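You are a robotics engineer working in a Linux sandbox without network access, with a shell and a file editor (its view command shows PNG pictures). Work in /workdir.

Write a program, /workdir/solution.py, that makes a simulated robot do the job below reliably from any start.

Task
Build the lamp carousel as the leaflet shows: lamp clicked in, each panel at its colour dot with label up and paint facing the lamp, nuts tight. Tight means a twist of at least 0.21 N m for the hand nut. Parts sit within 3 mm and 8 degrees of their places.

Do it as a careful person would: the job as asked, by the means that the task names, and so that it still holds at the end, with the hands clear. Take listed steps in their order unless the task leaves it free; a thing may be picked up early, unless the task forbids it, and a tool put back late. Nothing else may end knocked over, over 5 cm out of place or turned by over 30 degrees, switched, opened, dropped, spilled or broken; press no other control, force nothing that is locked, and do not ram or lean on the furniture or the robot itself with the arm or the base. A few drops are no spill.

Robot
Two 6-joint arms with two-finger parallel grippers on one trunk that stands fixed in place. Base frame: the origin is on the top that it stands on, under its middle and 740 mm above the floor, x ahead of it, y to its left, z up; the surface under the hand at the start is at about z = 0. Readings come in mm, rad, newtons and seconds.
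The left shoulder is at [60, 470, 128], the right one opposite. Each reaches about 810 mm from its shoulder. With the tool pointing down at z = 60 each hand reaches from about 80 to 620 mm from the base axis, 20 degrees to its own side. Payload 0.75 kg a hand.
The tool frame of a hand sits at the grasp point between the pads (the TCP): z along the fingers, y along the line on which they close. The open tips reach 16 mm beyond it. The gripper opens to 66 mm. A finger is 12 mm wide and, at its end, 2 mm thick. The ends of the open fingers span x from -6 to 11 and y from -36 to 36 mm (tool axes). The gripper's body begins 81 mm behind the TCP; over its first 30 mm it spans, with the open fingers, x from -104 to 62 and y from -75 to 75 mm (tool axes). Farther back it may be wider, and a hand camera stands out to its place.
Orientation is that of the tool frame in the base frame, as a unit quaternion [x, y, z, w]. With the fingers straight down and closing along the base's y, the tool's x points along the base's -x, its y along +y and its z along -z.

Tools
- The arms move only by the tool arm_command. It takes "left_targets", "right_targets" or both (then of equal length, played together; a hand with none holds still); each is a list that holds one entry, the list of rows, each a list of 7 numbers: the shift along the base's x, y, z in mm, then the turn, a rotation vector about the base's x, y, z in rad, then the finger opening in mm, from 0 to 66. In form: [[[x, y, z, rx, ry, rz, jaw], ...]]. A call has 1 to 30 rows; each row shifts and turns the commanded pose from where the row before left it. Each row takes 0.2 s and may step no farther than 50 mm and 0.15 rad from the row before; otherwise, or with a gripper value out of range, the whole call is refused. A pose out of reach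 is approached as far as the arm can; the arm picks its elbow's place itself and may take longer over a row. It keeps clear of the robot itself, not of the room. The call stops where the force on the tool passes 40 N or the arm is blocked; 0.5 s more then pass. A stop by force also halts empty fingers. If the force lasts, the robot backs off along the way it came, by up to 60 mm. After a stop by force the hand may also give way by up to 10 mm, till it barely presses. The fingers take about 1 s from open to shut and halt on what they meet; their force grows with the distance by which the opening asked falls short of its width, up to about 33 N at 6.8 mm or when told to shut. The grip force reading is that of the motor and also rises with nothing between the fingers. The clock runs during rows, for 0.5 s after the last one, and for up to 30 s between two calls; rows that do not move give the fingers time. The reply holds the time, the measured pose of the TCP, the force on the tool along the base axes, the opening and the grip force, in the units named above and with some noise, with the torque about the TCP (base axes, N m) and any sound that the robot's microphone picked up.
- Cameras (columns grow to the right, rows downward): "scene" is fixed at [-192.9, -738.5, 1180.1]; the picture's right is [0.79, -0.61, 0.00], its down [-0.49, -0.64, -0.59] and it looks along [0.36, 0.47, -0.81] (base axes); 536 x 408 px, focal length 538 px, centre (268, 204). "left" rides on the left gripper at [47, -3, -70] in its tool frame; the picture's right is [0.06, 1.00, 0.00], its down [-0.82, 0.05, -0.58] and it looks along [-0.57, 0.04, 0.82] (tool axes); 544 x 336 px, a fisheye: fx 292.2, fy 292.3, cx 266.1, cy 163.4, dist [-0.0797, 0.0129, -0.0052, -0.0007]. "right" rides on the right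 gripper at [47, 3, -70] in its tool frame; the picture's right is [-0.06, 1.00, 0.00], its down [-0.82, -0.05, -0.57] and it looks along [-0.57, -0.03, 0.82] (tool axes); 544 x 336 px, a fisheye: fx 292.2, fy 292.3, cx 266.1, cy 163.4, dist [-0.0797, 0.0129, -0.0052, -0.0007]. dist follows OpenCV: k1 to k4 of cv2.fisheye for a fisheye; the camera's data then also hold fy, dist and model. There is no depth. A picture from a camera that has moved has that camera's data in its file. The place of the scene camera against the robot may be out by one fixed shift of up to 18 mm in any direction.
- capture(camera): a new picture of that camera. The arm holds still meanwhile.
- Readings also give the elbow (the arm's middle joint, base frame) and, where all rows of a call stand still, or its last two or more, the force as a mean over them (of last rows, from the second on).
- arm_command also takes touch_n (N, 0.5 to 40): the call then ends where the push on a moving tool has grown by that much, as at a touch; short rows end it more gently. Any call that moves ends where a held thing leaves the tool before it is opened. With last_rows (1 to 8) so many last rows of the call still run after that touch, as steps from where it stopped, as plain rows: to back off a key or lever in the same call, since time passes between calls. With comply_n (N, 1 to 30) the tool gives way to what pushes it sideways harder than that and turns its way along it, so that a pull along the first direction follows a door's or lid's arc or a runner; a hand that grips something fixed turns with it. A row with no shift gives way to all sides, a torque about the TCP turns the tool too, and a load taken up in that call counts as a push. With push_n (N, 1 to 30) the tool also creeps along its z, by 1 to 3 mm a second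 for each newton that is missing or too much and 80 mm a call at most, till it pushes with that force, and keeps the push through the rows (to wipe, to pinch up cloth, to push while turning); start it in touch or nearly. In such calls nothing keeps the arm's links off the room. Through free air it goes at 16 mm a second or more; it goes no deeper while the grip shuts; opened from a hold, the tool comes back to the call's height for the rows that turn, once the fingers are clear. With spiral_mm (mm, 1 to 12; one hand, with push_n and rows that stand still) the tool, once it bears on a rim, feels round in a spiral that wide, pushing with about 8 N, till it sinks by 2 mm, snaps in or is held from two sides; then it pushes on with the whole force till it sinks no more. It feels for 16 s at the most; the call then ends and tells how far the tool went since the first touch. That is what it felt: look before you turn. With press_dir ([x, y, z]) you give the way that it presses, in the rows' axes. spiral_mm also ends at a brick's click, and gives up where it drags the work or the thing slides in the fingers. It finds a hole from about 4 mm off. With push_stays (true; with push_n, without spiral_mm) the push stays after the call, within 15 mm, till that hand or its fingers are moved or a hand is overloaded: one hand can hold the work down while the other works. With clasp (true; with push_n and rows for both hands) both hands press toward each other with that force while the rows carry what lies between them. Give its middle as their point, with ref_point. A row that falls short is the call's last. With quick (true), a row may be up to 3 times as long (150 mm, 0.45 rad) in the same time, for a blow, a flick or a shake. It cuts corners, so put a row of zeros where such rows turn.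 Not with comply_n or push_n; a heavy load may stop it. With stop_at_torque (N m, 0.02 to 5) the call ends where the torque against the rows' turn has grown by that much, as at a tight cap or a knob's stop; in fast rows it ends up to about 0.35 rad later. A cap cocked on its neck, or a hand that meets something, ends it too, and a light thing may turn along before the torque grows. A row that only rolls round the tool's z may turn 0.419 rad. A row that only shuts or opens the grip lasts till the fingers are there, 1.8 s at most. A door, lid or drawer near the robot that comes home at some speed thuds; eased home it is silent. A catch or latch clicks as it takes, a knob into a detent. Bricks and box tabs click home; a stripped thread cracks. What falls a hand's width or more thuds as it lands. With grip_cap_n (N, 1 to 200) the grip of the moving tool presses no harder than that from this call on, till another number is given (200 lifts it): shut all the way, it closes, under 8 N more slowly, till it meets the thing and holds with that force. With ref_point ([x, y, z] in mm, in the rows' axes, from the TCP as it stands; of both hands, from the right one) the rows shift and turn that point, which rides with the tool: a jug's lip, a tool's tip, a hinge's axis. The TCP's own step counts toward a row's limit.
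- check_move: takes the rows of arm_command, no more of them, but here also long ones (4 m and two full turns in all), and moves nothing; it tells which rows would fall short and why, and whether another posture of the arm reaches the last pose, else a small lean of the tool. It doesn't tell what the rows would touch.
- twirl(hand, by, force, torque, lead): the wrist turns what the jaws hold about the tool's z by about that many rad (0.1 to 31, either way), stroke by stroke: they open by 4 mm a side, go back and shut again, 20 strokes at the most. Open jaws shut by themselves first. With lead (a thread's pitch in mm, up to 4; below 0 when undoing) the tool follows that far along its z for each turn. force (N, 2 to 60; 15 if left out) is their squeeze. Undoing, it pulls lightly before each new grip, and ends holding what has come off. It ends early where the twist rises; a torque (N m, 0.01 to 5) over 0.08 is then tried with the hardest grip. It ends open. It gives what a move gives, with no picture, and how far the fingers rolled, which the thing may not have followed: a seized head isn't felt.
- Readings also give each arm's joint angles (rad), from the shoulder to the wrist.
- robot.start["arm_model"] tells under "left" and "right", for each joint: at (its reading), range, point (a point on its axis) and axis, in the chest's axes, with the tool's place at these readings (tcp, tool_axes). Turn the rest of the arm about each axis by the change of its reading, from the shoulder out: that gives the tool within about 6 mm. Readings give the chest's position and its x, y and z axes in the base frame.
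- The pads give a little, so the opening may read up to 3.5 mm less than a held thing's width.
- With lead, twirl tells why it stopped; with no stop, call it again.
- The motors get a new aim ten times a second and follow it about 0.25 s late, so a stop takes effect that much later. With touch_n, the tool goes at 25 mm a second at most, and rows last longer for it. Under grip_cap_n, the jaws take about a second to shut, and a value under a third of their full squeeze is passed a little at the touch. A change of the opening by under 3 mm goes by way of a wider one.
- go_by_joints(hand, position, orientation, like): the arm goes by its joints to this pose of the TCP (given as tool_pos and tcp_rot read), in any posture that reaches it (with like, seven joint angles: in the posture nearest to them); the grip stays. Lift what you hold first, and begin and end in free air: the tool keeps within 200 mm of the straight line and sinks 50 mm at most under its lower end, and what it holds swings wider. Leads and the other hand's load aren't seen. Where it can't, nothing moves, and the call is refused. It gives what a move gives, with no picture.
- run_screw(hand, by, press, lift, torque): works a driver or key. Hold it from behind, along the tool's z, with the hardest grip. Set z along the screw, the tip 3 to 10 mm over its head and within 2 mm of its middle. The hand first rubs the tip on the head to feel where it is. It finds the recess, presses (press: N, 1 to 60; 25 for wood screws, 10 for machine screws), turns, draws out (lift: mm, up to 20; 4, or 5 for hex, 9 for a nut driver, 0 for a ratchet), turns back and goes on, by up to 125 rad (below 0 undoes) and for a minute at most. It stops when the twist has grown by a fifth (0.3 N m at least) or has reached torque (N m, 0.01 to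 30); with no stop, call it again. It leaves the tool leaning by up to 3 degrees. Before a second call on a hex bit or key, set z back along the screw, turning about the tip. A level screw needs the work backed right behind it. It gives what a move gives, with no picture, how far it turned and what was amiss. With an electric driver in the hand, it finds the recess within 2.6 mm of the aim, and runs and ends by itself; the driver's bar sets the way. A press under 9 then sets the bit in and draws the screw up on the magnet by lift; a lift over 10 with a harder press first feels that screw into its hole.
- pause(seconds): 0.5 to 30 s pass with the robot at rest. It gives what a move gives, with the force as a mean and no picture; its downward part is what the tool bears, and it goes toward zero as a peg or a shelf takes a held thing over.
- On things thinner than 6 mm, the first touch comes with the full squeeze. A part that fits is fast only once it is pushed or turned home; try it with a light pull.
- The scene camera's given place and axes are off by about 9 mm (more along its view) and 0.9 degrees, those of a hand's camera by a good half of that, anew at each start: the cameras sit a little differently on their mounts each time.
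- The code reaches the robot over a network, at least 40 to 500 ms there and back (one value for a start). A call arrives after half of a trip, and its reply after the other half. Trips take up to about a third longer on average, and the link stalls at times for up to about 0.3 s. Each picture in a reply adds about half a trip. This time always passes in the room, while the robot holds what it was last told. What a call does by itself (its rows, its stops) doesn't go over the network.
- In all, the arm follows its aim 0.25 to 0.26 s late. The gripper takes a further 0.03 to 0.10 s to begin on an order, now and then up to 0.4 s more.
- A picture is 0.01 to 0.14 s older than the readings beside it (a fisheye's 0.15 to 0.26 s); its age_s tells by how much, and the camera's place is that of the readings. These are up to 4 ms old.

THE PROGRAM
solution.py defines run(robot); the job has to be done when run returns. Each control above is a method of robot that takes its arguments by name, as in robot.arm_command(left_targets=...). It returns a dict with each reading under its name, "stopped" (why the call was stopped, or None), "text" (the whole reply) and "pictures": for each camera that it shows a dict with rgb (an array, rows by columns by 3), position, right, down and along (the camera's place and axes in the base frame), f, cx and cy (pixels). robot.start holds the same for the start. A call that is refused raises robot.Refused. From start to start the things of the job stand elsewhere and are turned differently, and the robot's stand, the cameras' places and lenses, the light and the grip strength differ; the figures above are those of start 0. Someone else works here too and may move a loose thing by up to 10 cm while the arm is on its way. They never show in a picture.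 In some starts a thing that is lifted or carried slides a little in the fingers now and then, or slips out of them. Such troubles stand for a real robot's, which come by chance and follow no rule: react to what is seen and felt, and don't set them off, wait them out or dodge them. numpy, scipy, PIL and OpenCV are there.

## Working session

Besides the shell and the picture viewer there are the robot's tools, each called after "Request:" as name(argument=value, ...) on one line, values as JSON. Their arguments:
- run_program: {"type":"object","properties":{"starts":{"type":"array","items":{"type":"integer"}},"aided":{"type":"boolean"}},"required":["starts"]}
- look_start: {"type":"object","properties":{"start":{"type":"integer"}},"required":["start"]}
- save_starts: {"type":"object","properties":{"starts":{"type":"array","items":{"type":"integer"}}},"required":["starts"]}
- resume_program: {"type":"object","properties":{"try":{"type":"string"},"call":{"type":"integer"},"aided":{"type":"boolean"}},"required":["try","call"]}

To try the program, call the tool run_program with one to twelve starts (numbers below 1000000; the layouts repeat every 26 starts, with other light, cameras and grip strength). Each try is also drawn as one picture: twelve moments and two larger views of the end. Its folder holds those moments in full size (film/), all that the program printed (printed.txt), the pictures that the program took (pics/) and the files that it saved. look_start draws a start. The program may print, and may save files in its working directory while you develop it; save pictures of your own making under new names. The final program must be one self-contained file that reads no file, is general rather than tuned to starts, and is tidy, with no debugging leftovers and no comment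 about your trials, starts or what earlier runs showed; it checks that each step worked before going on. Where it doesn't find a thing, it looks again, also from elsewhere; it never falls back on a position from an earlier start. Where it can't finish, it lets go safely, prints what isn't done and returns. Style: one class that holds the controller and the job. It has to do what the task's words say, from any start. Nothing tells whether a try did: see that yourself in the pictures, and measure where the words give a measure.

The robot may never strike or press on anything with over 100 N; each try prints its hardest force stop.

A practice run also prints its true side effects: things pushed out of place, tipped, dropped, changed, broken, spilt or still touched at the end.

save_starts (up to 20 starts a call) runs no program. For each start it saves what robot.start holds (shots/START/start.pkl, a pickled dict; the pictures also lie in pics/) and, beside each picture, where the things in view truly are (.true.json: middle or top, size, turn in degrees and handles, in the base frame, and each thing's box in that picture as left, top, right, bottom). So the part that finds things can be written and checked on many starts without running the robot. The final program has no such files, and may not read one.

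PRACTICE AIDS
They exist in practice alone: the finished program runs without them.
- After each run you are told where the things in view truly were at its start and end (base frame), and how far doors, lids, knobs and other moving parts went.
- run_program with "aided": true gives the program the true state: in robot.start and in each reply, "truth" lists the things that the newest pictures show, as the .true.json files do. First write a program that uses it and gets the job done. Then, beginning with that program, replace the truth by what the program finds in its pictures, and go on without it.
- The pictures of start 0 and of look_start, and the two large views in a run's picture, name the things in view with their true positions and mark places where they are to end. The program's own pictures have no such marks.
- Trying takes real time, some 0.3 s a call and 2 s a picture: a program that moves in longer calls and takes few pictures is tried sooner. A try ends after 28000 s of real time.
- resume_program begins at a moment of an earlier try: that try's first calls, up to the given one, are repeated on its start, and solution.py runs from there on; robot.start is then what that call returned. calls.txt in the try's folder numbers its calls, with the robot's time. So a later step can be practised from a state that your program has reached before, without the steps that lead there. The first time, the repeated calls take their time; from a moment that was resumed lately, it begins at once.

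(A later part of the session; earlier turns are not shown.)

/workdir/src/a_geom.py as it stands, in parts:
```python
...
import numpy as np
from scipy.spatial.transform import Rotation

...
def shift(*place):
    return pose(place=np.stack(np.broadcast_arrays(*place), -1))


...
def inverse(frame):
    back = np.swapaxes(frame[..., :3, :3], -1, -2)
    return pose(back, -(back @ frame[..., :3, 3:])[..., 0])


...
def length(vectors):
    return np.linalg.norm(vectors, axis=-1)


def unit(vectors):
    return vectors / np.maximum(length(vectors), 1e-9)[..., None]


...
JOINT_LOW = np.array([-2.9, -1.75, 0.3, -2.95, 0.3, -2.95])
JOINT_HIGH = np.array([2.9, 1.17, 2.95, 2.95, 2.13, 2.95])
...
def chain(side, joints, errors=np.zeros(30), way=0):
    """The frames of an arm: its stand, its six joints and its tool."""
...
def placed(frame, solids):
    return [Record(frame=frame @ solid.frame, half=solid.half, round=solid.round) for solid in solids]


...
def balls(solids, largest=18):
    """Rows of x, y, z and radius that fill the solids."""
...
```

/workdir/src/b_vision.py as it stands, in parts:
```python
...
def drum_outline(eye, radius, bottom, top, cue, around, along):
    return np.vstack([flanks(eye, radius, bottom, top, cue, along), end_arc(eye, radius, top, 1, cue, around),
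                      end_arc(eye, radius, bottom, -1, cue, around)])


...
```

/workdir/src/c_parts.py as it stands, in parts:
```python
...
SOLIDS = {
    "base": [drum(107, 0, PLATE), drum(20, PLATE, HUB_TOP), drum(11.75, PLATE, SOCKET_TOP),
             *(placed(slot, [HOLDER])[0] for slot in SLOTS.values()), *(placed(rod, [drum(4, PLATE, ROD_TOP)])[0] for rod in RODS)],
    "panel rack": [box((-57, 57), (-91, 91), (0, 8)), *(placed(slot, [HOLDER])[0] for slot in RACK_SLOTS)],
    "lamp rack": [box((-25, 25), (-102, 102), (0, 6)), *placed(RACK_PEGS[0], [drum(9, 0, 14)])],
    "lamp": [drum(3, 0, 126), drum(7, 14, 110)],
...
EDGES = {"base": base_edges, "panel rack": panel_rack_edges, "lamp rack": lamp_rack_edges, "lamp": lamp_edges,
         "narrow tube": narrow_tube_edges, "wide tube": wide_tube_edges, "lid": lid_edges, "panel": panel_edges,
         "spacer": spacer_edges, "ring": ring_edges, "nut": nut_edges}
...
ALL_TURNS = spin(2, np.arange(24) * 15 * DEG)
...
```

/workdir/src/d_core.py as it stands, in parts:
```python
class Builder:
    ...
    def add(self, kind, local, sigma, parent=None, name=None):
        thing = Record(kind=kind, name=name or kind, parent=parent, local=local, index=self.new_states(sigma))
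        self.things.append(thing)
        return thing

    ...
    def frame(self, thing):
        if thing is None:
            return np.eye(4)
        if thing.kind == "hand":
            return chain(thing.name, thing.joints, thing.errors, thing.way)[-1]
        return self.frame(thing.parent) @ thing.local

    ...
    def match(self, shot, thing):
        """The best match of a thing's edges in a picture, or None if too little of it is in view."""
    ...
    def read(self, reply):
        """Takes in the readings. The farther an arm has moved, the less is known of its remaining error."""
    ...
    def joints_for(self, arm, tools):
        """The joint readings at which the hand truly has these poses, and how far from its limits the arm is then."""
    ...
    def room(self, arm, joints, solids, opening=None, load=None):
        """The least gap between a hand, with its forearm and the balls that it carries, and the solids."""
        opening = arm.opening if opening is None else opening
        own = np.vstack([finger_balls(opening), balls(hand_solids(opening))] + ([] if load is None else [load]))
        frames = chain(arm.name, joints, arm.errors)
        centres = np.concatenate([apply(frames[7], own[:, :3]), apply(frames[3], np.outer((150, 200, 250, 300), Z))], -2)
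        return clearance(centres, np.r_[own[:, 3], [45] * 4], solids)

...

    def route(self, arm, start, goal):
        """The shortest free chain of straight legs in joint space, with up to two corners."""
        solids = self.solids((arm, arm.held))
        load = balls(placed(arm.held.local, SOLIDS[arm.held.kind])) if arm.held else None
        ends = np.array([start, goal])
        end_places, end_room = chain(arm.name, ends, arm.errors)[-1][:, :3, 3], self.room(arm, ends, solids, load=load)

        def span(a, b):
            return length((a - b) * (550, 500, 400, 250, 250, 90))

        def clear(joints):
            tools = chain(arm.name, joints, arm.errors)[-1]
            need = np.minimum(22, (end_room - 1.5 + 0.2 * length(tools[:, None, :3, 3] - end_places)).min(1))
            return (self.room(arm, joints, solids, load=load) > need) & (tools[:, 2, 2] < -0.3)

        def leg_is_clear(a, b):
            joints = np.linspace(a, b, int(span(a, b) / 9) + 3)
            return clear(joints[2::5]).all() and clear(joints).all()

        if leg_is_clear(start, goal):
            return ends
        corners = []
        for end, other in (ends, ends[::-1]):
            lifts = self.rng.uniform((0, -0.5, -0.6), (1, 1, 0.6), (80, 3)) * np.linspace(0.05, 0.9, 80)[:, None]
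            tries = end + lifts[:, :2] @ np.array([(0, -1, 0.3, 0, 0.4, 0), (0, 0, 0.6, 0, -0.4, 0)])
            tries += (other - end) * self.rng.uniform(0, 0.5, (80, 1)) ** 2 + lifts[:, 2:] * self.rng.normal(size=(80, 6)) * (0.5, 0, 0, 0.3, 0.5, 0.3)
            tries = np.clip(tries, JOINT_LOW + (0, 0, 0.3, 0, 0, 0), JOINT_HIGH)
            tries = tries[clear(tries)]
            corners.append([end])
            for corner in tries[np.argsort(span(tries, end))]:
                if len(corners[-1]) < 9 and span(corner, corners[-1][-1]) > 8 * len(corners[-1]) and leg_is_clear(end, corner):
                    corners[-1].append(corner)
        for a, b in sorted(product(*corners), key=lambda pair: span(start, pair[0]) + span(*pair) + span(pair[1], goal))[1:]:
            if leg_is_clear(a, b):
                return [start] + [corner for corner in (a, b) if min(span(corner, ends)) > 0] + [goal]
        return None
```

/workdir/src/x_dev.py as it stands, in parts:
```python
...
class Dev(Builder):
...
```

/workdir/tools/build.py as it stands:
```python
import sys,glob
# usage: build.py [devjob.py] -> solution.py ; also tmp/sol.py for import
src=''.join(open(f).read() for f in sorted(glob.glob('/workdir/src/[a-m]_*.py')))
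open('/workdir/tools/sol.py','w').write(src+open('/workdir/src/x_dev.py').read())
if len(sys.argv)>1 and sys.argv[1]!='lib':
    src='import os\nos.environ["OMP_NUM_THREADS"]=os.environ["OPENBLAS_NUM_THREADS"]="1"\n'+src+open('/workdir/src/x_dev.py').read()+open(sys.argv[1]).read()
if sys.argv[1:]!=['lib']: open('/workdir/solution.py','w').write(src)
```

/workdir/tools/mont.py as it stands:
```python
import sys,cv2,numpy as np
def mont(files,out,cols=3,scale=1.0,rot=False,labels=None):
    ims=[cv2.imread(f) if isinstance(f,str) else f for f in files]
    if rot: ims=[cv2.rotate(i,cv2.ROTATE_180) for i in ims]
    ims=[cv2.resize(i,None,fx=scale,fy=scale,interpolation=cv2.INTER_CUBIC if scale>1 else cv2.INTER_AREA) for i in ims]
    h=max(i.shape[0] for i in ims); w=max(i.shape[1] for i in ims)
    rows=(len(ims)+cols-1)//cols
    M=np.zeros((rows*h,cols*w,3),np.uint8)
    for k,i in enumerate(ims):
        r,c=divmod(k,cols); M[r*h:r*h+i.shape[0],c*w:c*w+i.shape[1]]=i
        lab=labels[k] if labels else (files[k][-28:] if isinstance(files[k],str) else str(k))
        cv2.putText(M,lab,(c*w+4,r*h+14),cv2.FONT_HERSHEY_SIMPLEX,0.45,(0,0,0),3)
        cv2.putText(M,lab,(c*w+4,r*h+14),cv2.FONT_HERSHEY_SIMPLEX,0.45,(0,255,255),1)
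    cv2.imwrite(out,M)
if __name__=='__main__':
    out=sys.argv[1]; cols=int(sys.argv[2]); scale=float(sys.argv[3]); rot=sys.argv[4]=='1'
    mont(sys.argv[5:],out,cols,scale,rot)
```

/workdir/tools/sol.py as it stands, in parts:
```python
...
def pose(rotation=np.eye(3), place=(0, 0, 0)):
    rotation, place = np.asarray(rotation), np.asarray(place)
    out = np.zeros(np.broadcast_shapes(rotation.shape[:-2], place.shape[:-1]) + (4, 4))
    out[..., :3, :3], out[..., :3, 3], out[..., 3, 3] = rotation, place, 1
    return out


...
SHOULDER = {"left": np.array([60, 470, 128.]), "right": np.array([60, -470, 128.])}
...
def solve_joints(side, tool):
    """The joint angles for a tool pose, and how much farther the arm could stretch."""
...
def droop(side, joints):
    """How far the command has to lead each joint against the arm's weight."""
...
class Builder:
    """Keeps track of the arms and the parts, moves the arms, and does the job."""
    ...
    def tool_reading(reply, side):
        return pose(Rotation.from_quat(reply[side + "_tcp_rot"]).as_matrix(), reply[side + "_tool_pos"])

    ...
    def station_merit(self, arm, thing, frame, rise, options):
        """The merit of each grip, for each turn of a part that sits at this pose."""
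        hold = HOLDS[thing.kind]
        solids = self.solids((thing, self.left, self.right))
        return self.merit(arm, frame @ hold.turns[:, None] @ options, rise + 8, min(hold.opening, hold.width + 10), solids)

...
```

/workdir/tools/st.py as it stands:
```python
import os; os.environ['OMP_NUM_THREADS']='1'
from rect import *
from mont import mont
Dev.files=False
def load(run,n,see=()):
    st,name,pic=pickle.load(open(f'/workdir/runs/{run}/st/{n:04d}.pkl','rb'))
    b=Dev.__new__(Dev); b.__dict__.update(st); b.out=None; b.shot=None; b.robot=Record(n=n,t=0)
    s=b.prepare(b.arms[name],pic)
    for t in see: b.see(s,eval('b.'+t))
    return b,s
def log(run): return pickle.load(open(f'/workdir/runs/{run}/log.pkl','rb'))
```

```bash
cd /workdir && cat runs/014_start10/dev.txt | grep -v 'sees base' | cut -c1-170; python3 tools/mont.py tmp/m.png 4 0.42 0 $(ls runs/014_start10/ov/*.jpg | tail -24)
```

```text
[44 0s cpu1] ===  narrow tube right merit 0.923443401785501 lean 16.000000000000004
[45 83s cpu1] jaw r 50.0 -> 49.6 0.1
[46 86s cpu1] travel r [ 448. -116.  153.] q [0.73 0.39 1.29 0.04 1.16 0.  ] miss [ 1.3 -1.7  0.4] [-0.   0.4 -0.3] 
[47 86s cpu2]   r sees narrow tube n77 sh0.94 sur1.9 [-0.2 -1.9 -1.2] [-0.1  0.  -0. ] sg [2.6 2.6 1. ] [0.2 0.2 0.3]
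[48 88s cpu2] slide r [-1.3  0.7 -0.5] miss [0.4 0.8 0.9]
[49 88s cpu2]   r sees narrow tube n75 sh0.96 sur4.1 [-0.1  0.2  0.4] [-0.1  0.  -0. ] sg [0.4 0.4 0.3] [0.2 0.1 0.3]
[50 90s cpu2] slide r [  4.2   3.7 -22.7] miss [ 0.6  1.  -2. ]
[51 92s cpu2] slide r [  2.4   1.9 -12.5] miss [ 0.2  0.5 -0.4]
[52 93s cpu2] slide r [ 1.2  0.8 -6.3] miss [-0.2  0.2  0.1]
[53 95s cpu2] jaw r 0.0 -> 28.5 18.0
[54 96s cpu2] slide r [ 0.  0. 10.] miss [-0.4  1.2  1.9]
[55 96s cpu2]   r sees narrow tube n59 sh0.98 sur1.4 [ 0.6 -0.6 -0.2] [-0.2 -0.4  0. ] sg [0.8 1.1 0.8] [0.5 0.4 0.5]
[56 101s cpu3] travel r [284.  -1. 261.] q [1.13 0.38 0.97 0.02 1.47 0.11] miss [-0.3  1.7  1.7] [-0.1 -0.1  0.3] 
[57 101s cpu3]   r sees narrow tube n59 sh0.72 sur7.3 [ 0.  -0.1 -0.3] [ 0.1 -0.1  0. ] sg [0.2 0.3 0.2] [0.2 0.1 0.5]
[58 105s cpu4] travel l [199. 159. 207.] q [-1.21 -0.43  2.16  0.08  0.75 -0.14] miss [-6.2 -6.6 -6.1] [ 2.1 -1.5  1.6] 
[59 105s cpu4]   r sees narrow tube n58 sh0.70 sur3.0 [-0.  -0.1 -0.2] [ 0. -0.  0.] sg [0.1 0.2 0.2] [0.2 0.1 0.5]
[60 105s cpu5]   l sees narrow tube n74 sh0.69 sur7.4 [0.6 0.7 0.7] [-0.1  0.2  0. ] sg [0.4 0.5 0.4] [0.2 0.2 0.5]
[61 108s cpu5] slide r [ 2.  -2.8 -3.6] miss [ 0.5 -0.5 -1.2]
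[62 109s cpu5] slide r [-0.5  0.5  1.2] miss [ 0.8 -0.1 -0.3]
[63 110s cpu5] slide r [-0.8  0.1  0.3] miss [ 0.8 -0.  -0.1]
[64 112s cpu5] slide r [-0.8  0.   0.1] miss [-0.7  0.2  0.3]
[65 113s cpu5] slide r [ 0.7 -0.2 -0.3] miss [-0.  -0.1  0.4]
[66 113s cpu5]   r sees narrow tube n58 sh0.87 sur1.7 [-0.   0.1  0.1] [-0.  0. -0.] sg [0.1 0.2 0.1] [0.1 0.1 0.5]
[67 113s cpu6]   l sees narrow tube n74 sh0.69 sur3.2 [0.3 0.1 0.4] [0. 0. 0.] sg [0.3 0.3 0.3] [0.2 0.1 0.5]
[68 115s cpu6] slide r [ -0.1   0.2 -10.6] miss [1.4 1.1 1. ]
[68 115s cpu6] lower 121 [  1.03   1.44 122.05  -0.14   0.33  -0.25] [1.5, 3.9, 1.6]
[69 117s cpu6] slide r [-1.4 -1.1 -1. ] miss [1.3 0.9 0.5]
[69 117s cpu6] lower 121 [  1.     1.22 121.53  -0.12   0.32  -0.24] [2.5, 4.0, 1.5]
[70 118s cpu6] slide r [ -1.4  -0.9 -20.5] miss [ 0.1  1.7 -0.8]
[70 118s cpu6] lower 101 [ -0.51   1.53 100.19  -0.45   0.41   0.02] [2.9, 5.3, 1.0]
[71 122s cpu6] slide r [ -0.6  -2.  -78.2] miss [1.2 0.8 0.2]
[71 122s cpu6] lower 22 [ 0.79  1.65 22.22  0.44  0.14  0.59] [0.3, 1.1, 0.8]
[71 122s cpu7] travel l [404.  91. 128.] q [-1.21 -0.43  2.16  0.08  0.75 -0.14] miss [-124.3 -203.8  -13. ] [-40.3   3.  -50.1] NO WAY
[71 122s cpu9] travel l [392. 138. 121.] q [-1.21 -0.43  2.16  0.08  0.75 -0.14] miss [-122.3 -185.3  -23.5] [-32.7   3.5 -40.7] NO WAY
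[71 122s cpu10] travel l [409. 100. 100.] q [-1.21 -0.43  2.16  0.08  0.75 -0.14] miss [-150.6 -202.8   -9.2] [-43.    9.5 -47.2] NO WAY
[72 132s cpu11] travel l [348. 133. 137.] q [-0.6   0.2   1.8  -0.73  1.07  1.57] miss [ 5.8 -4.3  5.8] [ 1.6  2.  -1.3] 
[73 132s cpu11]   r sees narrow tube n58 sh0.40 sur2.4 [-0.   0.1  0.1] [-0. -0.  0.] sg [0.1 0.2 0.1] [0.1 0.1 0.5]
[74 132s cpu12]   l sees narrow tube n76 sh0.56 sur1.2 [ 0.  -0.   0.3] [-0.1  0.   0. ] sg [0.2 0.3 0.3] [0.2 0.1 0.5]
[75 135s cpu12] slide r [-0.9 -0.4 -1.7] miss [0.7 0.3 1.4]
[76 136s cpu12] slide r [-0.7 -0.3 -1.4] miss [-0.3  0.4  0.3]
[77 137s cpu12] slide r [ 0.3 -0.4 -0.3] miss [ 0.3 -0.6  0.2]
[78 139s cpu12] slide r [-0.3  0.6 -0.2] miss [-0.4 -0.4 -0.8]
[79 140s cpu12] slide r [0.4 0.4 0.8] miss [ 0.9 -0.7 -0.8]
[80 140s cpu12]   r sees narrow tube n58 sh0.40 sur2.0 [-0.   0.1  0.1] [-0.  0.  0.] sg [0.1 0.2 0.1] [0.1 0.1 0.5]
[81 140s cpu12]   l sees narrow tube n76 sh0.56 sur4.5 [-0.  -0.1  0.4] [-0.1 -0.  -0. ] sg [0.2 0.2 0.2] [0.2 0.1 0.5]
[82 142s cpu12] slide r [-1.1  0.7  0.5] miss [ 0.3 -0.4 -1.1]
[83 144s cpu12] slide r [-0.3  0.4  1.1] miss [-0.   0.7  0.2]
[84 145s cpu12] slide r [ 0.  -0.7 -0.2] miss [ 1.2 -0.   0.4]
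[85 146s cpu12] slide r [-1.2  0.  -0.4] miss [-0.4 -0.9 -1. ]
[86 148s cpu12] slide r [0.4 0.9 1. ] miss [-0.8  0.1 -0.4]
[87 148s cpu13]   r sees narrow tube n58 sh0.39 sur2.1 [-0.   0.1  0.1] [-0.  0.  0.] sg [0.1 0.1 0.1] [0.1 0.1 0.5]
[88 148s cpu13]   l sees narrow tube n77 sh0.62 sur3.2 [-0.1 -0.2  0.3] [ 0. -0. -0.] sg [0.2 0.2 0.2] [0.2 0.1 0.5]
[89 150s cpu13] slide r [ 0.4 -0.1 -9.6] miss [1.5 4.4 5.4]
[89 150s cpu13] lower 9 [ 0.29  4.77 14.41  1.43 -0.11  0.75] [0.2, 2.9, 6.8]
[90 152s cpu13] slide r [-1.5 -4.4 -5.4] miss [1.6 4.9 5.3]
[90 152s cpu13] lower 9 [ 0.26  5.24 14.33  1.77 -0.1   0.74] [1.7, 3.4, 8.5]
[91 153s cpu13] slide r [-1.6 -4.9 -5.3] miss [0.4 0.6 2.7]
[91 153s cpu13] lower 9 [ 0.21  0.73 11.73  0.35  0.15  0.69] [-0.1, 0.0, -1.5]
[92 154s cpu13] slide r [ -0.4  -0.6 -11.7] miss [0.7 0.4 0.4]
[92 154s cpu13] lower 0 [0.52 0.69 0.45 0.83 0.02 0.68] [0.8, 0.6, 0.8]
[93 154s cpu13]   r sees narrow tube n53 sh0.35 sur1.8 [-0.1  0.   0.1] [-0.  0. -0.] sg [0.1 0.1 0.1] [0.1 0.1 0.5]
[94 154s cpu14]   l sees narrow tube n53 sh0.47 sur0.5 [-0.1 -0.1  0.1] [-0. -0. -0.] sg [0.2 0.2 0.2] [0.2 0.1 0.5]
[94 154s cpu14] seated [ 0.62  0.98  0.16  0.85 -0.08  0.73]
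[95 156s cpu14] jaw r 40.0 -> 39.8 0.2
[96 158s cpu14] slide r [ -6.2 -12.4  42.8] miss [ 0.6  2.  -0.3]
[97 158s cpu14]   r sees narrow tube n70 sh0.38 sur1.2 [-0.1 -0.3 -0. ] [ 0.5 -0.2 -0. ] sg [0.4 0.4 2. ] [0.6 1.2 0.6]
[98 158s cpu14]   l sees narrow tube n67 sh0.41 sur0.4 [-0.1 -0.2 -0.2] [ 0.2 -0.1  0. ] sg [0.4 0.4 2. ] [0.6 1.1 0.6]
[98 158s cpu14] left [ 0. -0.  0.  0.  0. -0.]
[98 158s cpu14] TRUE narrow tube [([285.0, 0.0, 73.0], -14.0, 0)] est [284.2  -0.1  16. ]
[98 158s cpu14] CHECKPOINT narrow
[98 158s cpu14] ===  wide tube right merit 0.9229531842797545 lean 16.000000000000004
[99 161s cpu14] jaw r 66.0 -> 65.4 0.1
[100 165s cpu15] travel r [ 270. -241.  153.] q [ 0.8  -0.33  2.16  0.07  0.99 -0.09] miss [-1.7 -1.4 -6.9] [-0.1 -0.6 -0.2] 
[101 165s cpu15]   r sees wide tube n74 sh0.97 sur1.9 [ 0.4 -0.  -1.4] [ 0.1 -0.   0. ] sg [2.5 2.5 1. ] [0.2 0.2 0.3]
[102 167s cpu15] slide r [-1.3  1.1 -8.3] miss [-1.4 -1.2 -1.9]
[103 168s cpu15] slide r [1.4 1.2 1.9] miss [-0.6 -0.2 -3.1]
[104 170s cpu15] slide r [0.6 0.2 3.1] miss [-0.   0.3 -0.4]
[105 170s cpu15]   r sees wide tube n77 sh0.95 sur1.5 [ 0.1  0.6 -0.3] [ 0.1 -0.1  0. ] sg [0.5 0.6 0.5] [0.2 0.1 0.3]
[106 171s cpu15] slide r [  3.8   4.5 -22. ] miss [-0.4 -0.4 -0.7]
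[107 173s cpu15] slide r [  2.9   3.6 -13.8] miss [-1.6 -0.5  0.2]
[108 174s cpu15] slide r [ 2.8  2.  -6.9] miss [-1.5  0.2 -1.3]
[109 175s cpu15] slide r [ 1.5 -0.2  1.3] miss [-0.3 -0.6 -0.8]
[110 177s cpu15] slide r [0.3 0.6 0.8] miss [-0.5 -0.5 -0.7]
[111 178s cpu15] slide r [0.5 0.5 0.7] miss [-0.4 -0.1 -0.4]
[112 180s cpu15] jaw r 0.0 -> 44.9 18.1
[113 181s cpu15] slide r [ 0.  0. 10.] miss [-0.4 -0.4  0.5]
[114 181s cpu16]   r sees wide tube n61 sh1.00 sur0.7 [0.2 0.3 0.2] [-0.1 -0.  -0. ] sg [0.8 1.1 0.7] [0.5 0.4 0.5]
[114 181s cpu17] Traceback (most recent call last):
  File "solution.py", line 1218, in run
    mv(b, R, b.wide, seat(b.base, shift(0, 0, 16), 126, 8))
    ~~^^^^^^^^^^^^^^^^^^^^^^^^^^^^^^^^^^^^^^^^^^^^^^^^^^^^^
  File "solution.py", line 1204, in mv
    local = b.put(arm, st)
  File "solution.py", line 1047, in put
    self.travel(arm, goal(seat.gates[0] + 10))
    ~~~~~~~~~~~^^^^^^^^^^^^^^^^^^^^^^^^^^^^^^^
  File "solution.py", line 1149, in travel
    r = Builder.travel(s, arm, tool, **k)
  File "solution.py", line 855, in travel
    raise RuntimeError(f"the {arm.name} arm has no free way")
RuntimeError: the right arm has no free way
```

View /workdir/tmp/m.png

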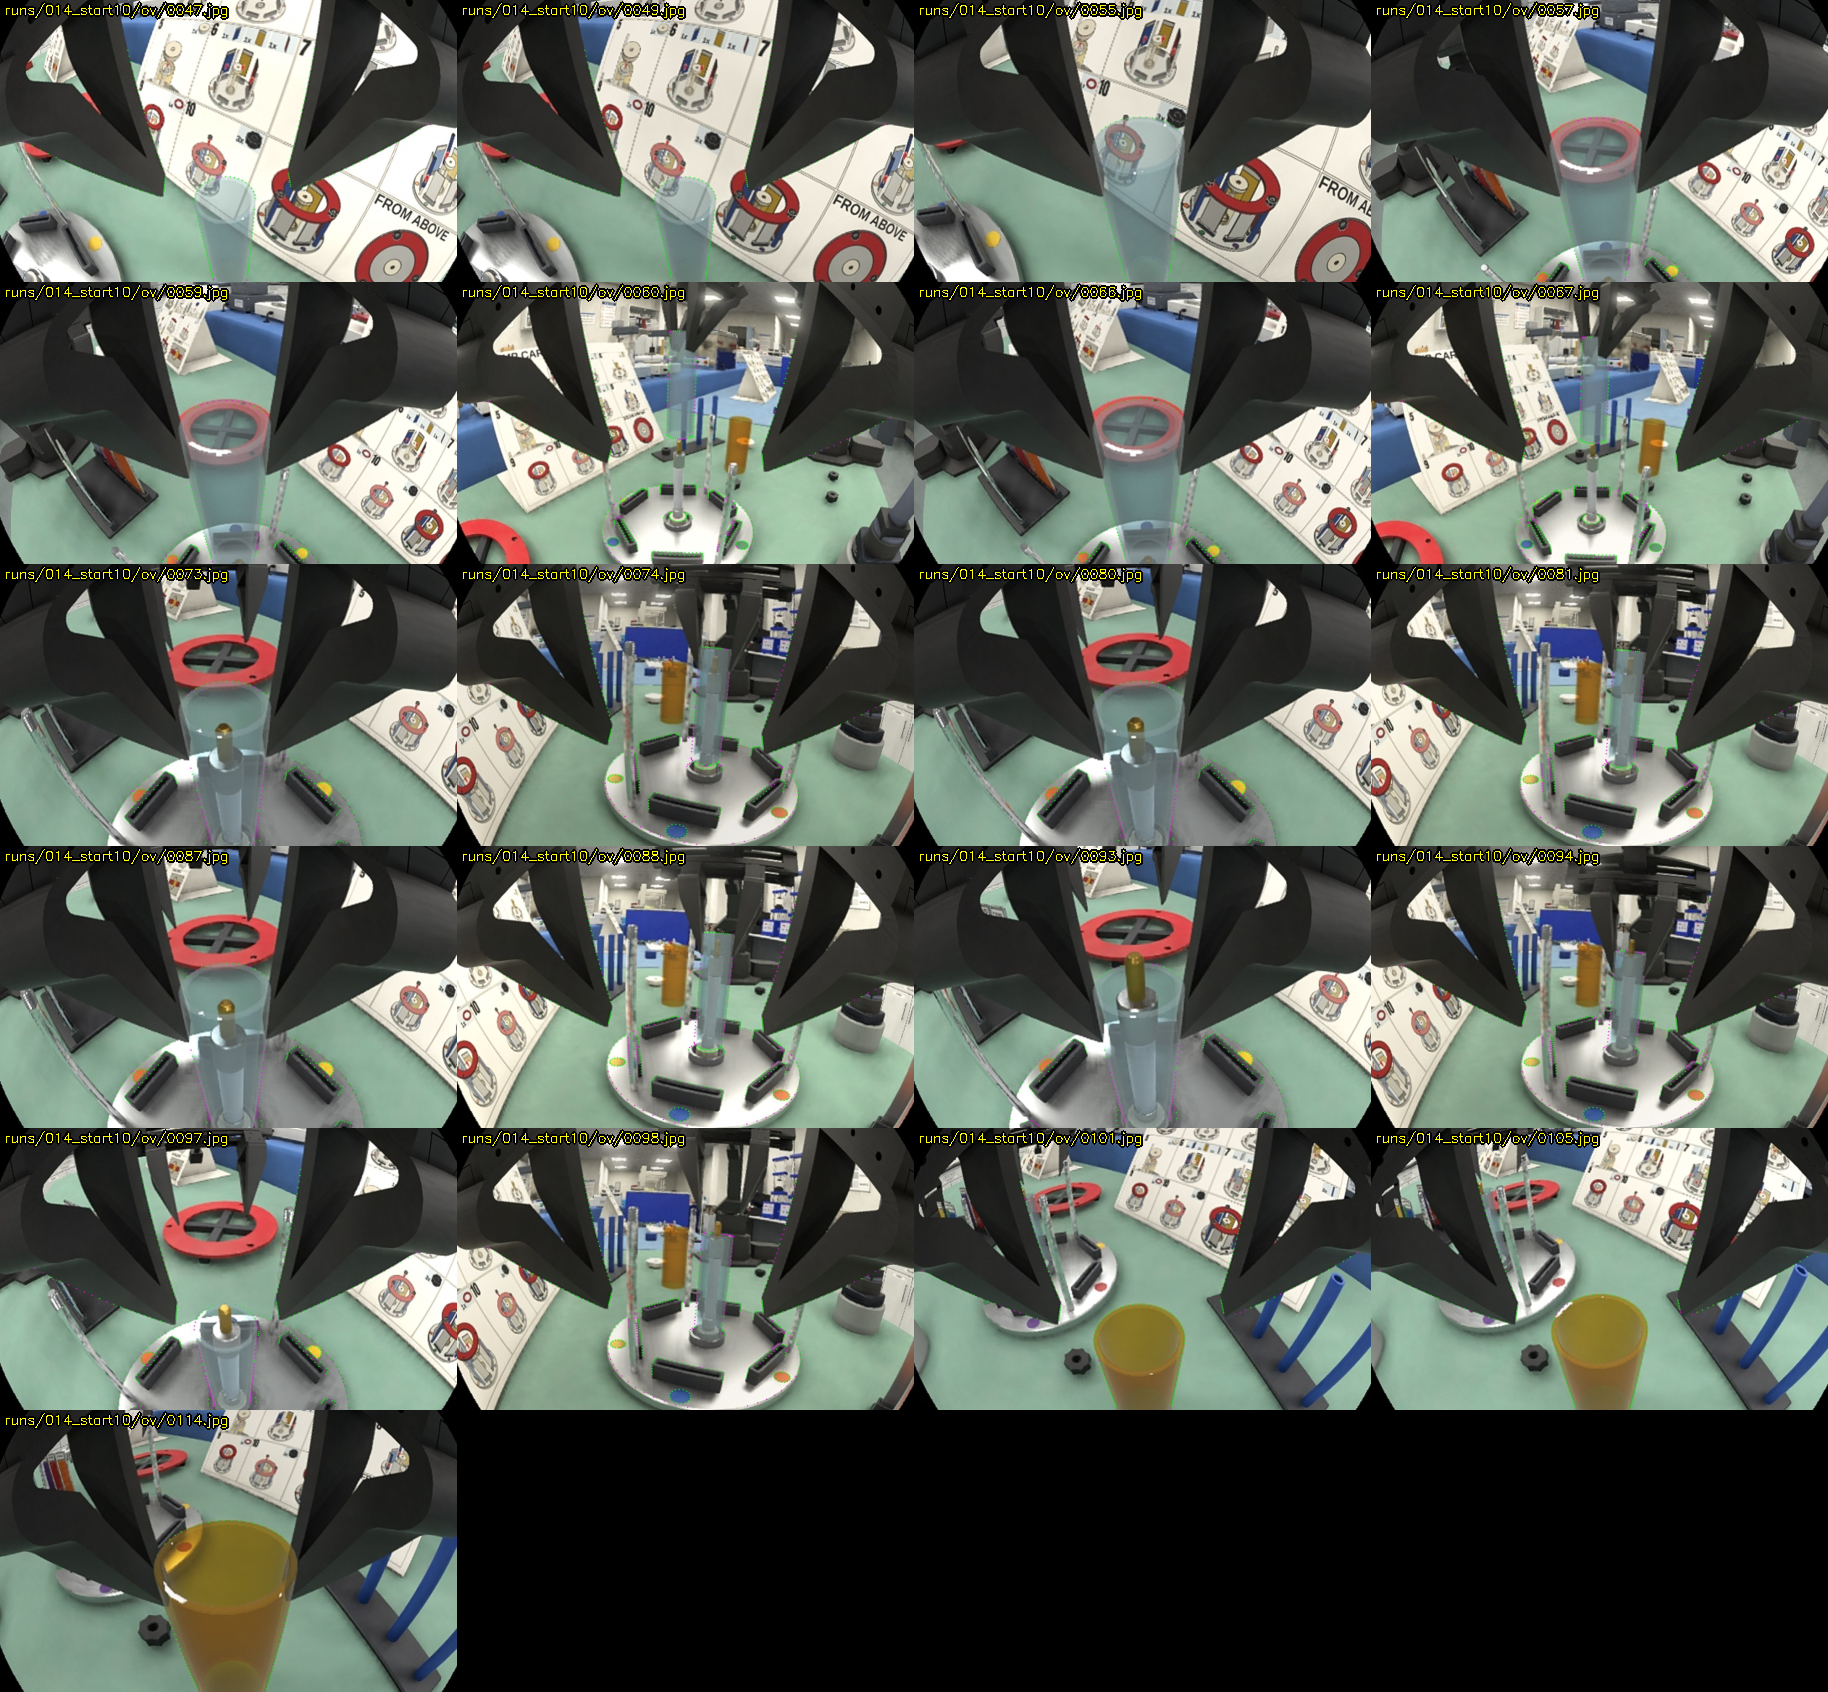

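```bash
cd /workdir && cat > tmp/a.py <<'E'
import sys; sys.path.insert(0,'tools')
from st import *
st=pickle.load(open('shots/10/start.pkl','rb'))
L=log('013_start10')[:44]+log('014_start10')
cmd={h:Builder.tool_reading(st,h) for h in SHOULDER}; q0={h:None for h in SHOULDER}
np.set_printoptions(precision=1,suppress=True,linewidth=200,formatter={'float':lambda v:f'{v:6.1f}'})
for n,name,k,r in L:
    if name!='arm_command': continue
    h='left' if 'left_targets' in k else 'right'
    for row in k[h+'_targets'][0]:
        cmd[h]=pose(Rotation.from_rotvec(row[3:6]).as_matrix()@cmd[h][:3,:3],cmd[h][:3,3]+row[:3])
    if h!='right': continue
    aim=solve_joints(h,cmd[h])[0]; q=solve_joints(h,Builder.tool_reading(r,h))[0]
    if q0[h] is not None: print(n,'daim',np.clip((aim-a0)*1000,-999,999),'dq',np.clip((q-q0[h])*1000,-999,999),'lead',(aim-q-droop(h,q))*1000)
    q0[h]=q; a0=aim
E
python3 tmp/a.py
```

```text
9 daim [-585.0  435.6 -736.8  599.1  801.6 -999.0] dq [-584.1  463.2 -763.7  609.9  831.1 -999.0] lead [   7.3    8.6   25.1  -15.2  -31.4    1.5]
11 daim [-222.1 -878.5  608.5 -350.3  186.2  999.0] dq [-221.1 -883.9  607.8 -354.1  159.5  999.0] lead [   6.3    3.1   25.7  -11.4   -4.7   13.2]
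12 daim [   0.0    0.0    0.0    0.0    0.0    0.0] dq [  -2.3   -0.6    0.7    0.1   -0.2   -0.4] lead [   8.6    3.7   25.0  -11.5   -4.6   13.5]
13 daim [ 111.7  719.3 -340.0   21.1 -506.6  -79.0] dq [ 113.0  704.3 -303.5   16.4 -512.3  -63.9] lead [   7.3   28.0  -11.2   -6.8    1.1   -1.5]
15 daim [ -11.8   -7.9  -20.9    1.8   29.2  -11.2] dq [  -6.1    2.0  -22.7    1.6   29.3  -13.6] lead [   1.6   18.1   -9.4   -6.5    1.0    0.9]
17 daim [  -2.2   12.5   95.8    2.0 -108.2   -7.0] dq [  -0.7    2.4   79.8    0.6 -102.5   -7.5] lead [   0.1   28.0    6.5   -5.1   -4.7    1.5]
18 daim [  -0.2   22.8   16.0    0.8  -38.8   -2.0] dq [  -2.8   29.7   11.8    1.4  -41.4   -5.1] lead [   2.7   21.3   10.7   -5.7   -2.2    4.6]
19 daim [   7.0    7.4   11.3   -1.0  -18.9    6.7] dq [  -0.2    4.9   14.3    0.3  -19.2    0.7] lead [   9.9   23.8    7.6   -7.0   -1.8   10.6]
20 daim [   1.3    9.5  -35.4   -0.8   25.8    2.6] dq [   1.6   11.8  -23.2    2.7   23.2    0.2] lead [   9.6   21.6   -4.5  -10.5    0.8   13.0]
21 daim [  -8.9   -1.0   -5.3    1.6    6.6   -9.2] dq [   0.7    0.7   -4.3   -1.3    7.9    1.4] lead [   0.0   20.0   -5.5   -7.6   -0.5    2.3]
22 daim [   0.0    0.0    0.0    0.0    0.0    0.0] dq [   0.2   -0.2    0.1   -2.7   -1.3    1.1] lead [  -0.2   20.2   -5.6   -4.9    0.8    1.2]
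23 daim [   1.1  -23.0  -72.0   -1.8   94.9    5.4] dq [  -1.6   -8.5  -61.8   -0.7   86.9   -1.7] lead [   2.5    5.8  -15.7   -6.0    8.8    8.3]
25 daim [ 547.9  232.6 -372.1  -33.5  151.2  199.6] dq [ 544.0  204.4 -362.7  -32.0  148.0  201.3] lead [   6.5   36.4  -25.0   -7.5   12.0    6.6]
30 daim [  -8.7  -11.8   36.8    1.5  -25.0   -9.1] dq [  -0.0    0.7   13.6   -0.7  -18.7   -0.2] lead [  -2.3   23.9   -1.7   -5.3    5.8   -2.4]
31 daim [  -1.5   -4.1    5.5    0.2   -1.4   -1.5] dq [  -1.7    0.9    7.1    0.9   -3.7   -0.1] lead [  -2.1   19.0   -3.4   -5.9    8.0   -3.8]
32 daim [  -0.5   15.6  -22.7    0.1    7.1   -0.4] dq [  -1.4    3.3   -8.7    0.2    5.5   -1.4] lead [  -1.1   31.3  -17.4   -6.1    9.6   -2.8]
33 daim [   8.5  -18.6   16.1   -1.4    2.5    8.7] dq [   1.0    1.2   -1.7   -2.3    4.4    1.4] lead [   6.4   11.6    0.4   -5.2    7.7    4.5]
34 daim [   1.3   18.7  -21.0   -0.2    2.3    1.4] dq [   1.9   -0.4    1.0   -0.3   -0.6    1.9] lead [   5.8   30.7  -21.6   -5.2   10.6    3.9]
37 daim [  -9.1  -13.3   51.1    1.6  -37.8   -9.5] dq [  -1.4    1.9   31.8    2.0  -34.8   -2.1] lead [  -1.9   15.5   -2.3   -5.6    7.6   -3.5]
38 daim [  -1.1    2.9   28.0    0.3  -30.9   -1.4] dq [  -1.7   -0.2   27.7    1.3  -33.1   -2.4] lead [  -1.2   18.5   -2.0   -6.6    9.8   -2.5]
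41 daim [   0.0    0.0    0.0    0.0    0.0    0.0] dq [  -3.5   -1.8    3.0    0.1    1.6   -3.5] lead [   2.3   20.3   -5.0   -6.7    8.1    1.1]
42 daim [   6.2  -23.0 -142.3   -1.3  165.2    7.6] dq [   0.2   -5.6 -138.8   -0.0  168.9   -0.9] lead [   8.2    2.9   -8.4   -8.0    4.4    9.6]
45 daim [   0.0    0.0    0.0    0.0    0.0    0.0] dq [   1.2   -4.4   -5.8   -3.7    5.3    1.5] lead [   7.0    7.2   -2.6   -4.3   -0.8    8.1]
46 daim [-404.0  -80.3  237.1   28.7 -311.9 -118.7] dq [-398.5  -78.9  232.6   29.3 -311.4 -115.3] lead [   1.5    5.4    2.1   -4.9   -1.3    4.7]
48 daim [  11.1   -1.8    5.0   -3.8   -3.5   12.0] dq [   3.3   -2.0    2.7   -0.1   -5.4    0.6] lead [   9.3    5.5    4.3   -8.5    0.5   16.1]
50 daim [  -0.7   41.5   52.5    1.8  -93.9   -4.3] dq [  -0.3   23.1   49.0    1.6  -93.8   -1.0] lead [   8.8   24.1    7.8   -8.4    0.4   12.8]
51 daim [  -8.0   22.4    5.4    3.5  -27.5  -10.2] dq [  -0.4   22.1    8.1    1.2  -30.0   -4.0] lead [   1.2   24.5    5.0   -6.1    2.9    6.6]
52 daim [  -0.5   11.3    3.8    0.5  -15.0   -1.2] dq [  -0.1    9.9    5.1    0.5  -15.0   -0.9] lead [   0.9   26.0    3.7   -6.0    2.9    6.3]
53 daim [   0.0    0.0    0.0    0.0    0.0    0.0] dq [  -0.2    1.4    4.0    4.3   -6.9   -0.2] lead [   1.0   24.6   -0.4  -10.3    9.8    6.5]
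54 daim [  10.5    1.8  -61.4   -5.0   59.1   14.3] dq [   3.6    3.8  -51.3   -5.4   63.4    6.9] lead [   7.9   22.8  -10.4   -9.9    5.5   14.0]
56 daim [ 393.5  -71.9 -344.9  -16.1  402.8   97.6] dq [ 395.8  -74.3 -342.1  -19.6  397.1  106.3] lead [   5.6   24.4  -13.2   -6.5   11.2    5.3]
61 daim [ -13.1  -17.4   26.1    4.3   -8.5  -12.9] dq [  -4.9   -0.7   16.6    0.0   -7.3   -4.2] lead [  -2.5    7.6   -3.6   -2.2   10.0   -3.4]
62 daim [   8.1   10.8  -14.7   -2.7    3.8    8.0] dq [  -0.5    0.6   -5.2    0.6    1.8   -0.4] lead [   6.1   17.7  -13.1   -5.5   12.0    5.0]
63 daim [   1.2    0.3   -1.7   -0.4    1.4    1.2] dq [   0.1    0.6   -1.6   -0.0    1.0    0.1] lead [   7.2   17.4  -13.2   -5.9   12.4    6.1]
64 daim [   0.5   -0.2   -0.9   -0.2    1.1    0.5] dq [   2.3    0.3   -2.1    0.8    3.3   -0.3] lead [   5.3   16.9  -12.0   -6.9   10.2    6.9]
65 daim [  -9.1   -8.6   11.3    3.0   -2.6   -9.0] dq [  -1.7    0.1   -0.2    0.5    0.1   -1.6] lead [  -2.1    8.2   -0.5   -4.4    7.5   -0.5]
68 daim [  -0.1   -8.2   40.9    0.1  -32.7   -0.8] dq [  -0.8   -0.7   34.8   -1.7  -32.8    1.0] lead [  -1.4    0.7    5.7   -2.6    7.7   -2.3]
69 daim [   8.0   -0.9    2.8   -2.6   -2.0    7.9] dq [   0.0   -1.5    4.8    0.0   -3.2   -0.1] lead [   6.6    1.4    3.7   -5.2    8.9    5.7]
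70 daim [   1.0  -12.8   87.5   -0.1  -74.8   -0.4] dq [   2.0   -4.7   77.8    1.8  -67.0   -1.6] lead [   5.6   -6.6   13.4   -7.1    1.1    6.8]
71 daim [ -10.4   10.8  269.3    5.8 -279.8  -17.3] dq [  -3.9   -8.3  276.2    2.3 -283.9  -10.8] lead [  -0.8   12.4    6.5   -3.6    5.2    0.4]
75 daim [   5.8    0.3    1.0   -2.1   -1.4    6.5] dq [  -0.8    0.0    4.0   -0.4   -1.0    0.3] lead [   5.7   12.6    3.5   -5.3    4.8    6.5]
76 daim [   1.2   -1.0    3.4   -0.4   -2.4    1.3] dq [   2.3   -0.7    4.8   -0.8   -4.2    2.4] lead [   4.7   12.3    2.1   -5.0    6.5    5.4]
77 daim [  -9.2   -0.0    1.1    3.4   -0.8  -10.3] dq [  -2.0    0.8   -1.5    0.2    3.5   -2.0] lead [  -2.5   11.5    4.6   -1.7    2.2   -2.9]
78 daim [   9.3    0.9   -0.3   -3.5   -0.8   10.4] dq [   1.8    0.0    3.4   -0.6   -3.4    1.9] lead [   5.1   12.4    0.9   -4.6    4.8    5.7]
79 daim [  -8.3   11.9  -14.3    3.1    2.6   -9.3] dq [  -3.3   -0.9    1.4    1.8   -3.1   -4.0] lead [   0.1   25.3  -14.8   -3.3   10.5    0.4]
82 daim [   8.7    1.4   -2.2   -3.2    0.6    9.8] dq [   1.9    3.5   -4.0   -1.3    3.2    2.3] lead [   7.0   23.2  -13.0   -5.3    7.9    7.8]
83 daim [   0.5    0.1   -3.8   -0.2    3.7    0.7] dq [  -0.4   -0.4   -3.1    4.0    1.1   -2.7] lead [   7.9   23.7  -13.6   -9.5   10.6   11.2]
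84 daim [ -10.7  -15.5   16.1    4.0   -0.4  -12.0] dq [  -1.4   -1.1    1.3   -2.6   -0.8   -0.6] lead [  -1.4    9.3    1.1   -3.0   10.9   -0.2]
85 daim [  10.9   -0.8    1.8   -4.0   -1.2   12.2] dq [   2.1    0.1    3.9   -0.2    0.6    3.1] lead [   7.5    8.3   -1.0   -6.8    9.2    8.9]
86 daim [   0.1   15.2  -16.0   -0.0    0.8    0.1] dq [   1.5   -0.4   -1.4   -0.0   -0.9    1.6] lead [   6.0   24.0  -15.5   -6.8   10.9    7.5]
89 daim [  -9.7   -3.5   47.8    4.2  -44.0  -12.2] dq [  -0.8   -2.0   23.6    0.7  -43.4   -3.9] lead [  -2.9   22.5    8.6   -3.3   10.3   -0.8]
90 daim [  -0.1   -0.2    6.1    0.1   -5.9   -0.3] dq [  -0.6   -4.2    7.9    1.4   -9.6   -0.5] lead [  -2.5   26.4    6.9   -4.6   14.0   -0.7]
91 daim [  -0.4   -0.3  -25.4   -0.2   25.7    0.3] dq [  -1.3   10.7  -14.0    0.0   28.2   -0.7] lead [  -1.6   15.5   -4.5   -4.8   11.5    0.2]
92 daim [   0.6    7.1   46.1    0.6  -53.2   -0.9] dq [  -0.3   -0.0   40.2   -0.9  -49.1    0.6] lead [  -0.8   22.5    1.3   -3.3    7.4   -1.3]
95 daim [   0.0    0.0    0.0    0.0    0.0    0.0] dq [  -0.3    0.1    0.9    0.1   -1.0   -0.4] lead [  -0.5   22.4    0.4   -3.4    8.4   -0.9]
96 daim [   9.6  -71.6  -83.1   -5.4  154.4   14.8] dq [   3.0  -45.0  -80.7   -3.2  157.5    8.0] lead [   6.1   -4.5   -1.8   -5.7    5.2    5.9]
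99 daim [   0.0    0.0    0.0    0.0    0.0    0.0] dq [  -0.0   -0.5   -7.7   -1.3    6.5    0.5] lead [   6.1   -4.0    5.9   -4.4   -1.3    5.4]
100 daim [-326.1 -626.2  820.8   42.3 -176.0 -188.4] dq [-324.0 -649.4  812.0   46.4 -169.4 -193.1] lead [   4.0   10.8   14.6   -8.5   -7.9   10.0]
102 daim [  14.4   12.6   31.0   -3.6  -44.3   13.5] dq [   7.5    0.4   37.1   -1.4  -44.4    7.3] lead [  10.9   22.8    8.3  -10.6   -7.8   16.3]
103 daim [  -7.7   11.8  -17.9    2.7    6.5   -8.6] dq [  -0.7    8.5   -4.9    2.1    0.2   -1.8] lead [   3.9   26.3   -4.7  -10.1   -1.6    9.5]
104 daim [  -1.4   -2.5  -11.1   -0.1   13.7   -0.6] dq [  -0.6    0.5  -10.6    0.5   11.9   -0.2] lead [   3.2   23.2   -5.2  -10.7    0.2    9.0]
106 daim [   1.6   41.8   62.7    4.6 -104.4   -6.6] dq [   0.5   38.8   47.2    2.6  -95.9   -4.9] lead [   4.3   26.4   10.2   -8.7   -8.3    7.4]
107 daim [   8.4   34.7   18.6   -0.3  -53.7    5.6] dq [   4.1   28.9   22.4    1.1  -53.6   -0.8] lead [   8.6   32.3    6.2  -10.1   -8.3   13.7]
108 daim [  -8.9   19.3    6.5    5.6  -25.2  -13.7] dq [  -1.1   22.5    8.3    6.7  -29.3   -8.8] lead [   0.7   29.2    4.3  -11.2   -4.3    8.8]
109 daim [  -2.8    4.3  -21.2    0.0   17.1   -1.8] dq [  -3.7    6.6  -11.4   -2.5   16.6   -0.6] lead [   1.6   26.9   -5.4   -8.7   -3.8    7.6]
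110 daim [   8.4   -0.5   -3.1   -3.9    3.1   10.9] dq [  -0.6   -0.7    0.6    2.8   -0.4   -2.3] lead [  10.7   27.1   -9.1  -15.4   -0.3   20.8]
111 daim [  -0.1    0.9   -0.5    0.1   -0.3   -0.1] dq [   0.8    0.7   -1.8   -0.4    1.0    1.1] lead [   9.8   27.3   -7.8  -14.9   -1.7   19.6]
112 daim [   0.0    0.0    0.0    0.0    0.0    0.0] dq [   2.8    1.4   -3.9   -2.7    0.2    6.3] lead [   6.9   25.9   -3.9  -12.3   -1.9   13.2]
113 daim [  -5.9  -20.4  -39.9   -1.2   60.5   -1.8] dq [  -3.4   -6.0  -36.2    4.7   62.2   -5.1] lead [   4.4   11.6   -7.6  -18.2   -3.6   16.5]
```

```bash
cd /workdir && python3 - <<'E'
s=open('src/d_core.py').read()
a=s.index('    def route(self')
s=s[:a]+'''    def route(self, arm, start, goal):
        """A short chain of free straight legs in joint space, found on a map of random postures."""
        solids = self.solids((arm, arm.held))
        load = balls(placed(arm.held.local, SOLIDS[arm.held.kind])) if arm.held else None
        ends, weights = np.array([start, goal]), np.array([550, 500, 400, 250, 250, 90])
        end_tools, end_room = chain(arm.name, ends, arm.errors)[-1], self.room(arm, ends, solids, load=load)

        def clear(joints, margin):
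            tools = chain(arm.name, joints, arm.errors)[-1]
            need = np.minimum(margin, (end_room - 1.5 + 0.15 * length(tools[:, None, :3, 3] - end_tools[:, :3, 3])).min(1))
            return (self.room(arm, joints, solids, load=load) > need) & (tools[:, 2, 2] < -0.3)

        def leg_is_clear(a, b, margin):
            joints = np.linspace(a, b, int(length((a - b) * weights) / 9) + 3)
            return clear(joints[2::6], margin).all() and clear(joints, margin).all()

        for margin, count in ((22, 60), (22, 200), (12, 300)):
            if leg_is_clear(start, goal, margin):
                return ends
            share = np.clip(self.rng.uniform(-0.7, 1.7, (count, 1)), 0, 1)
            size = self.rng.uniform(0.15, 1, (count, 1)) ** 2
            tools = chain(arm.name, start + share * (goal - start))[-1]
            inward = unit((SHOULDER[arm.name] - tools[:, :3, 3]) * (1, 1, 0))
            offsets = size * (self.rng.normal(size=(count, 3)) * 70 + 190 * Z + inward * self.rng.uniform(-40, 200, (count, 1)))
            nodes, stretch = solve_joints(arm.name, pose(place=offsets) @ tools)
            nodes = np.clip(nodes + size * self.rng.normal(size=(count, 6)) * (0, 0, 0, 0.2, 0.25, 0.3), JOINT_LOW, JOINT_HIGH)
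            nodes[:, 2] = np.maximum(nodes[:, 2], 0.55)
            nodes = np.vstack([ends, nodes[clear(nodes, margin + 3)]])
            costs, tested = (length((nodes[:, None] - nodes) * weights) + 25) ** 1.25, set()
            costs[0, 1] = costs[1, 0] = 0
            for _ in range(count // 3):
                before, path = dijkstra(costs, indices=1, return_predecessors=True)[1], [0]
                while path[-1] != 1 and before[0] >= 0:
                    path.append(before[path[-1]])
                for a, b in zip(path, path[1:]):
                    if (a, b) not in tested and not leg_is_clear(nodes[a], nodes[b], margin):
                        costs[a, b] = costs[b, a] = 0
                        break
                    tested.add((a, b))
                else:
                    for k in range(len(path) - 2, 0, -1):
                        if leg_is_clear(nodes[path[k - 1]], nodes[path[k + 1]], margin):
                            del path[k]
                    if len(path) > 1:
                        return nodes[path]
        return None
'''
open('src/d_core.py','w').write(s)
s=open('src/a_geom.py').read()
s=s.replace('from scipy.spatial','from scipy.sparse.csgraph import dijkstra\nfrom scipy.spatial')
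open('src/a_geom.py','w').write(s)
E
python3 tools/build.py lib; cat > tmp/a.py <<'E'
import sys; sys.path.insert(0,'tools')
from st import *
b,s=load('014_start10',114); R,L=b.right,b.left
seat=Record(parent=b.base,local=shift(0,0,16),gates=[126,8]); thing=b.wide
t=time.time()
merit = b.station_merit(R, thing, b.frame(seat.parent) @ seat.local, seat.gates[0], inverse(thing.local)[None])[:, 0]
print(merit,time.time()-t)
tool=b.frame(b.base)@shift(0,0,136)@seat.local@ALL_TURNS[merit.argmax()]@inverse(thing.local)
g,m=b.joints_for(R,tool); print(g,m,R.joints)
for k in range(4):
    t=time.time(); print(b.route(R,R.joints,g),time.time()-t)
# cue tests
for run,ns in (('014_start10',(47,57,60,73,74,93,94,97,98)),):
  for cue in ('glassy',('glassy','blue'),('glassy','dark'),('not mat','blue')):
    EDGES['narrow tube']=lambda eye: drum_outline(eye, 15, 0, 114, cue, 40, 26)
    Dev.quiet=True; o=[]
    for n in ns:
        b,s=load(run,n,['base']); f=b.match(s,b.narrow); o.append((f.share,f.surprise))
    print(cue,np.array(o).T)
E
python3 tmp/a.py
```

```text
[-1.   -1.   -1.   -1.   -1.   -1.   -1.    0.53  0.8   0.98  0.99  1.    1.    0.99  0.9   0.68  0.3  -1.   -1.   -1.   -1.   -1.   -1.   -1.  ] 0.011775732040405273
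[1.13 0.39 0.94 0.01 1.5  0.11] 37.628122083363905 [ 0.81 -0.23  2.21  0.08  0.86 -0.1 ]
[[ 0.81 -0.23  2.21  0.08  0.86 -0.1 ]
 [ 0.93  0.14  1.16  0.03  1.6  -0.19]
 [ 1.13  0.39  0.94  0.01  1.5   0.11]] 0.38749027252197266
[[ 0.81 -0.23  2.21  0.08  0.86 -0.1 ]
 [ 0.82  0.05  1.72  0.01  1.11 -0.21]
 [ 1.12  0.33  1.04 -0.01  1.4   0.06]
 [ 1.13  0.39  0.94  0.01  1.5   0.11]] 0.29515957832336426
[[ 0.81 -0.23  2.21  0.08  0.86 -0.1 ]
 [ 0.97 -0.1   1.52 -0.    1.34  0.18]
 [ 1.13  0.39  0.94  0.01  1.5   0.11]] 0.40972232818603516
[[ 0.81 -0.23  2.21  0.08  0.86 -0.1 ]
 [ 0.9   0.07  1.4  -0.02  1.38 -0.05]
 [ 1.13  0.39  0.94  0.01  1.5   0.11]] 0.3674643039703369
glassy [[0.94 0.72 0.69 0.4  0.56 0.35 0.47 0.38 0.41]
 [3.93 7.26 7.36 2.36 1.19 1.83 0.54 1.16 0.36]]
('glassy', 'blue') [[0.94 0.72 0.69 0.4  0.56 0.35 0.47 0.38 0.42]
 [3.93 7.27 7.36 2.36 1.19 1.83 0.54 1.16 0.37]]
('glassy', 'dark') [[0.95 0.82 0.71 0.39 0.58 0.34 0.5  0.37 0.45]
 [1.75 1.37 6.9  2.27 1.56 1.65 0.87 1.35 0.31]]
('not mat', 'blue') [[0.71 0.46 0.14 0.18 0.21 0.03 0.15 0.12 0.12]
 [3.94 3.21 2.44 2.18 0.02 0.1  0.   0.29 1.01]]
```

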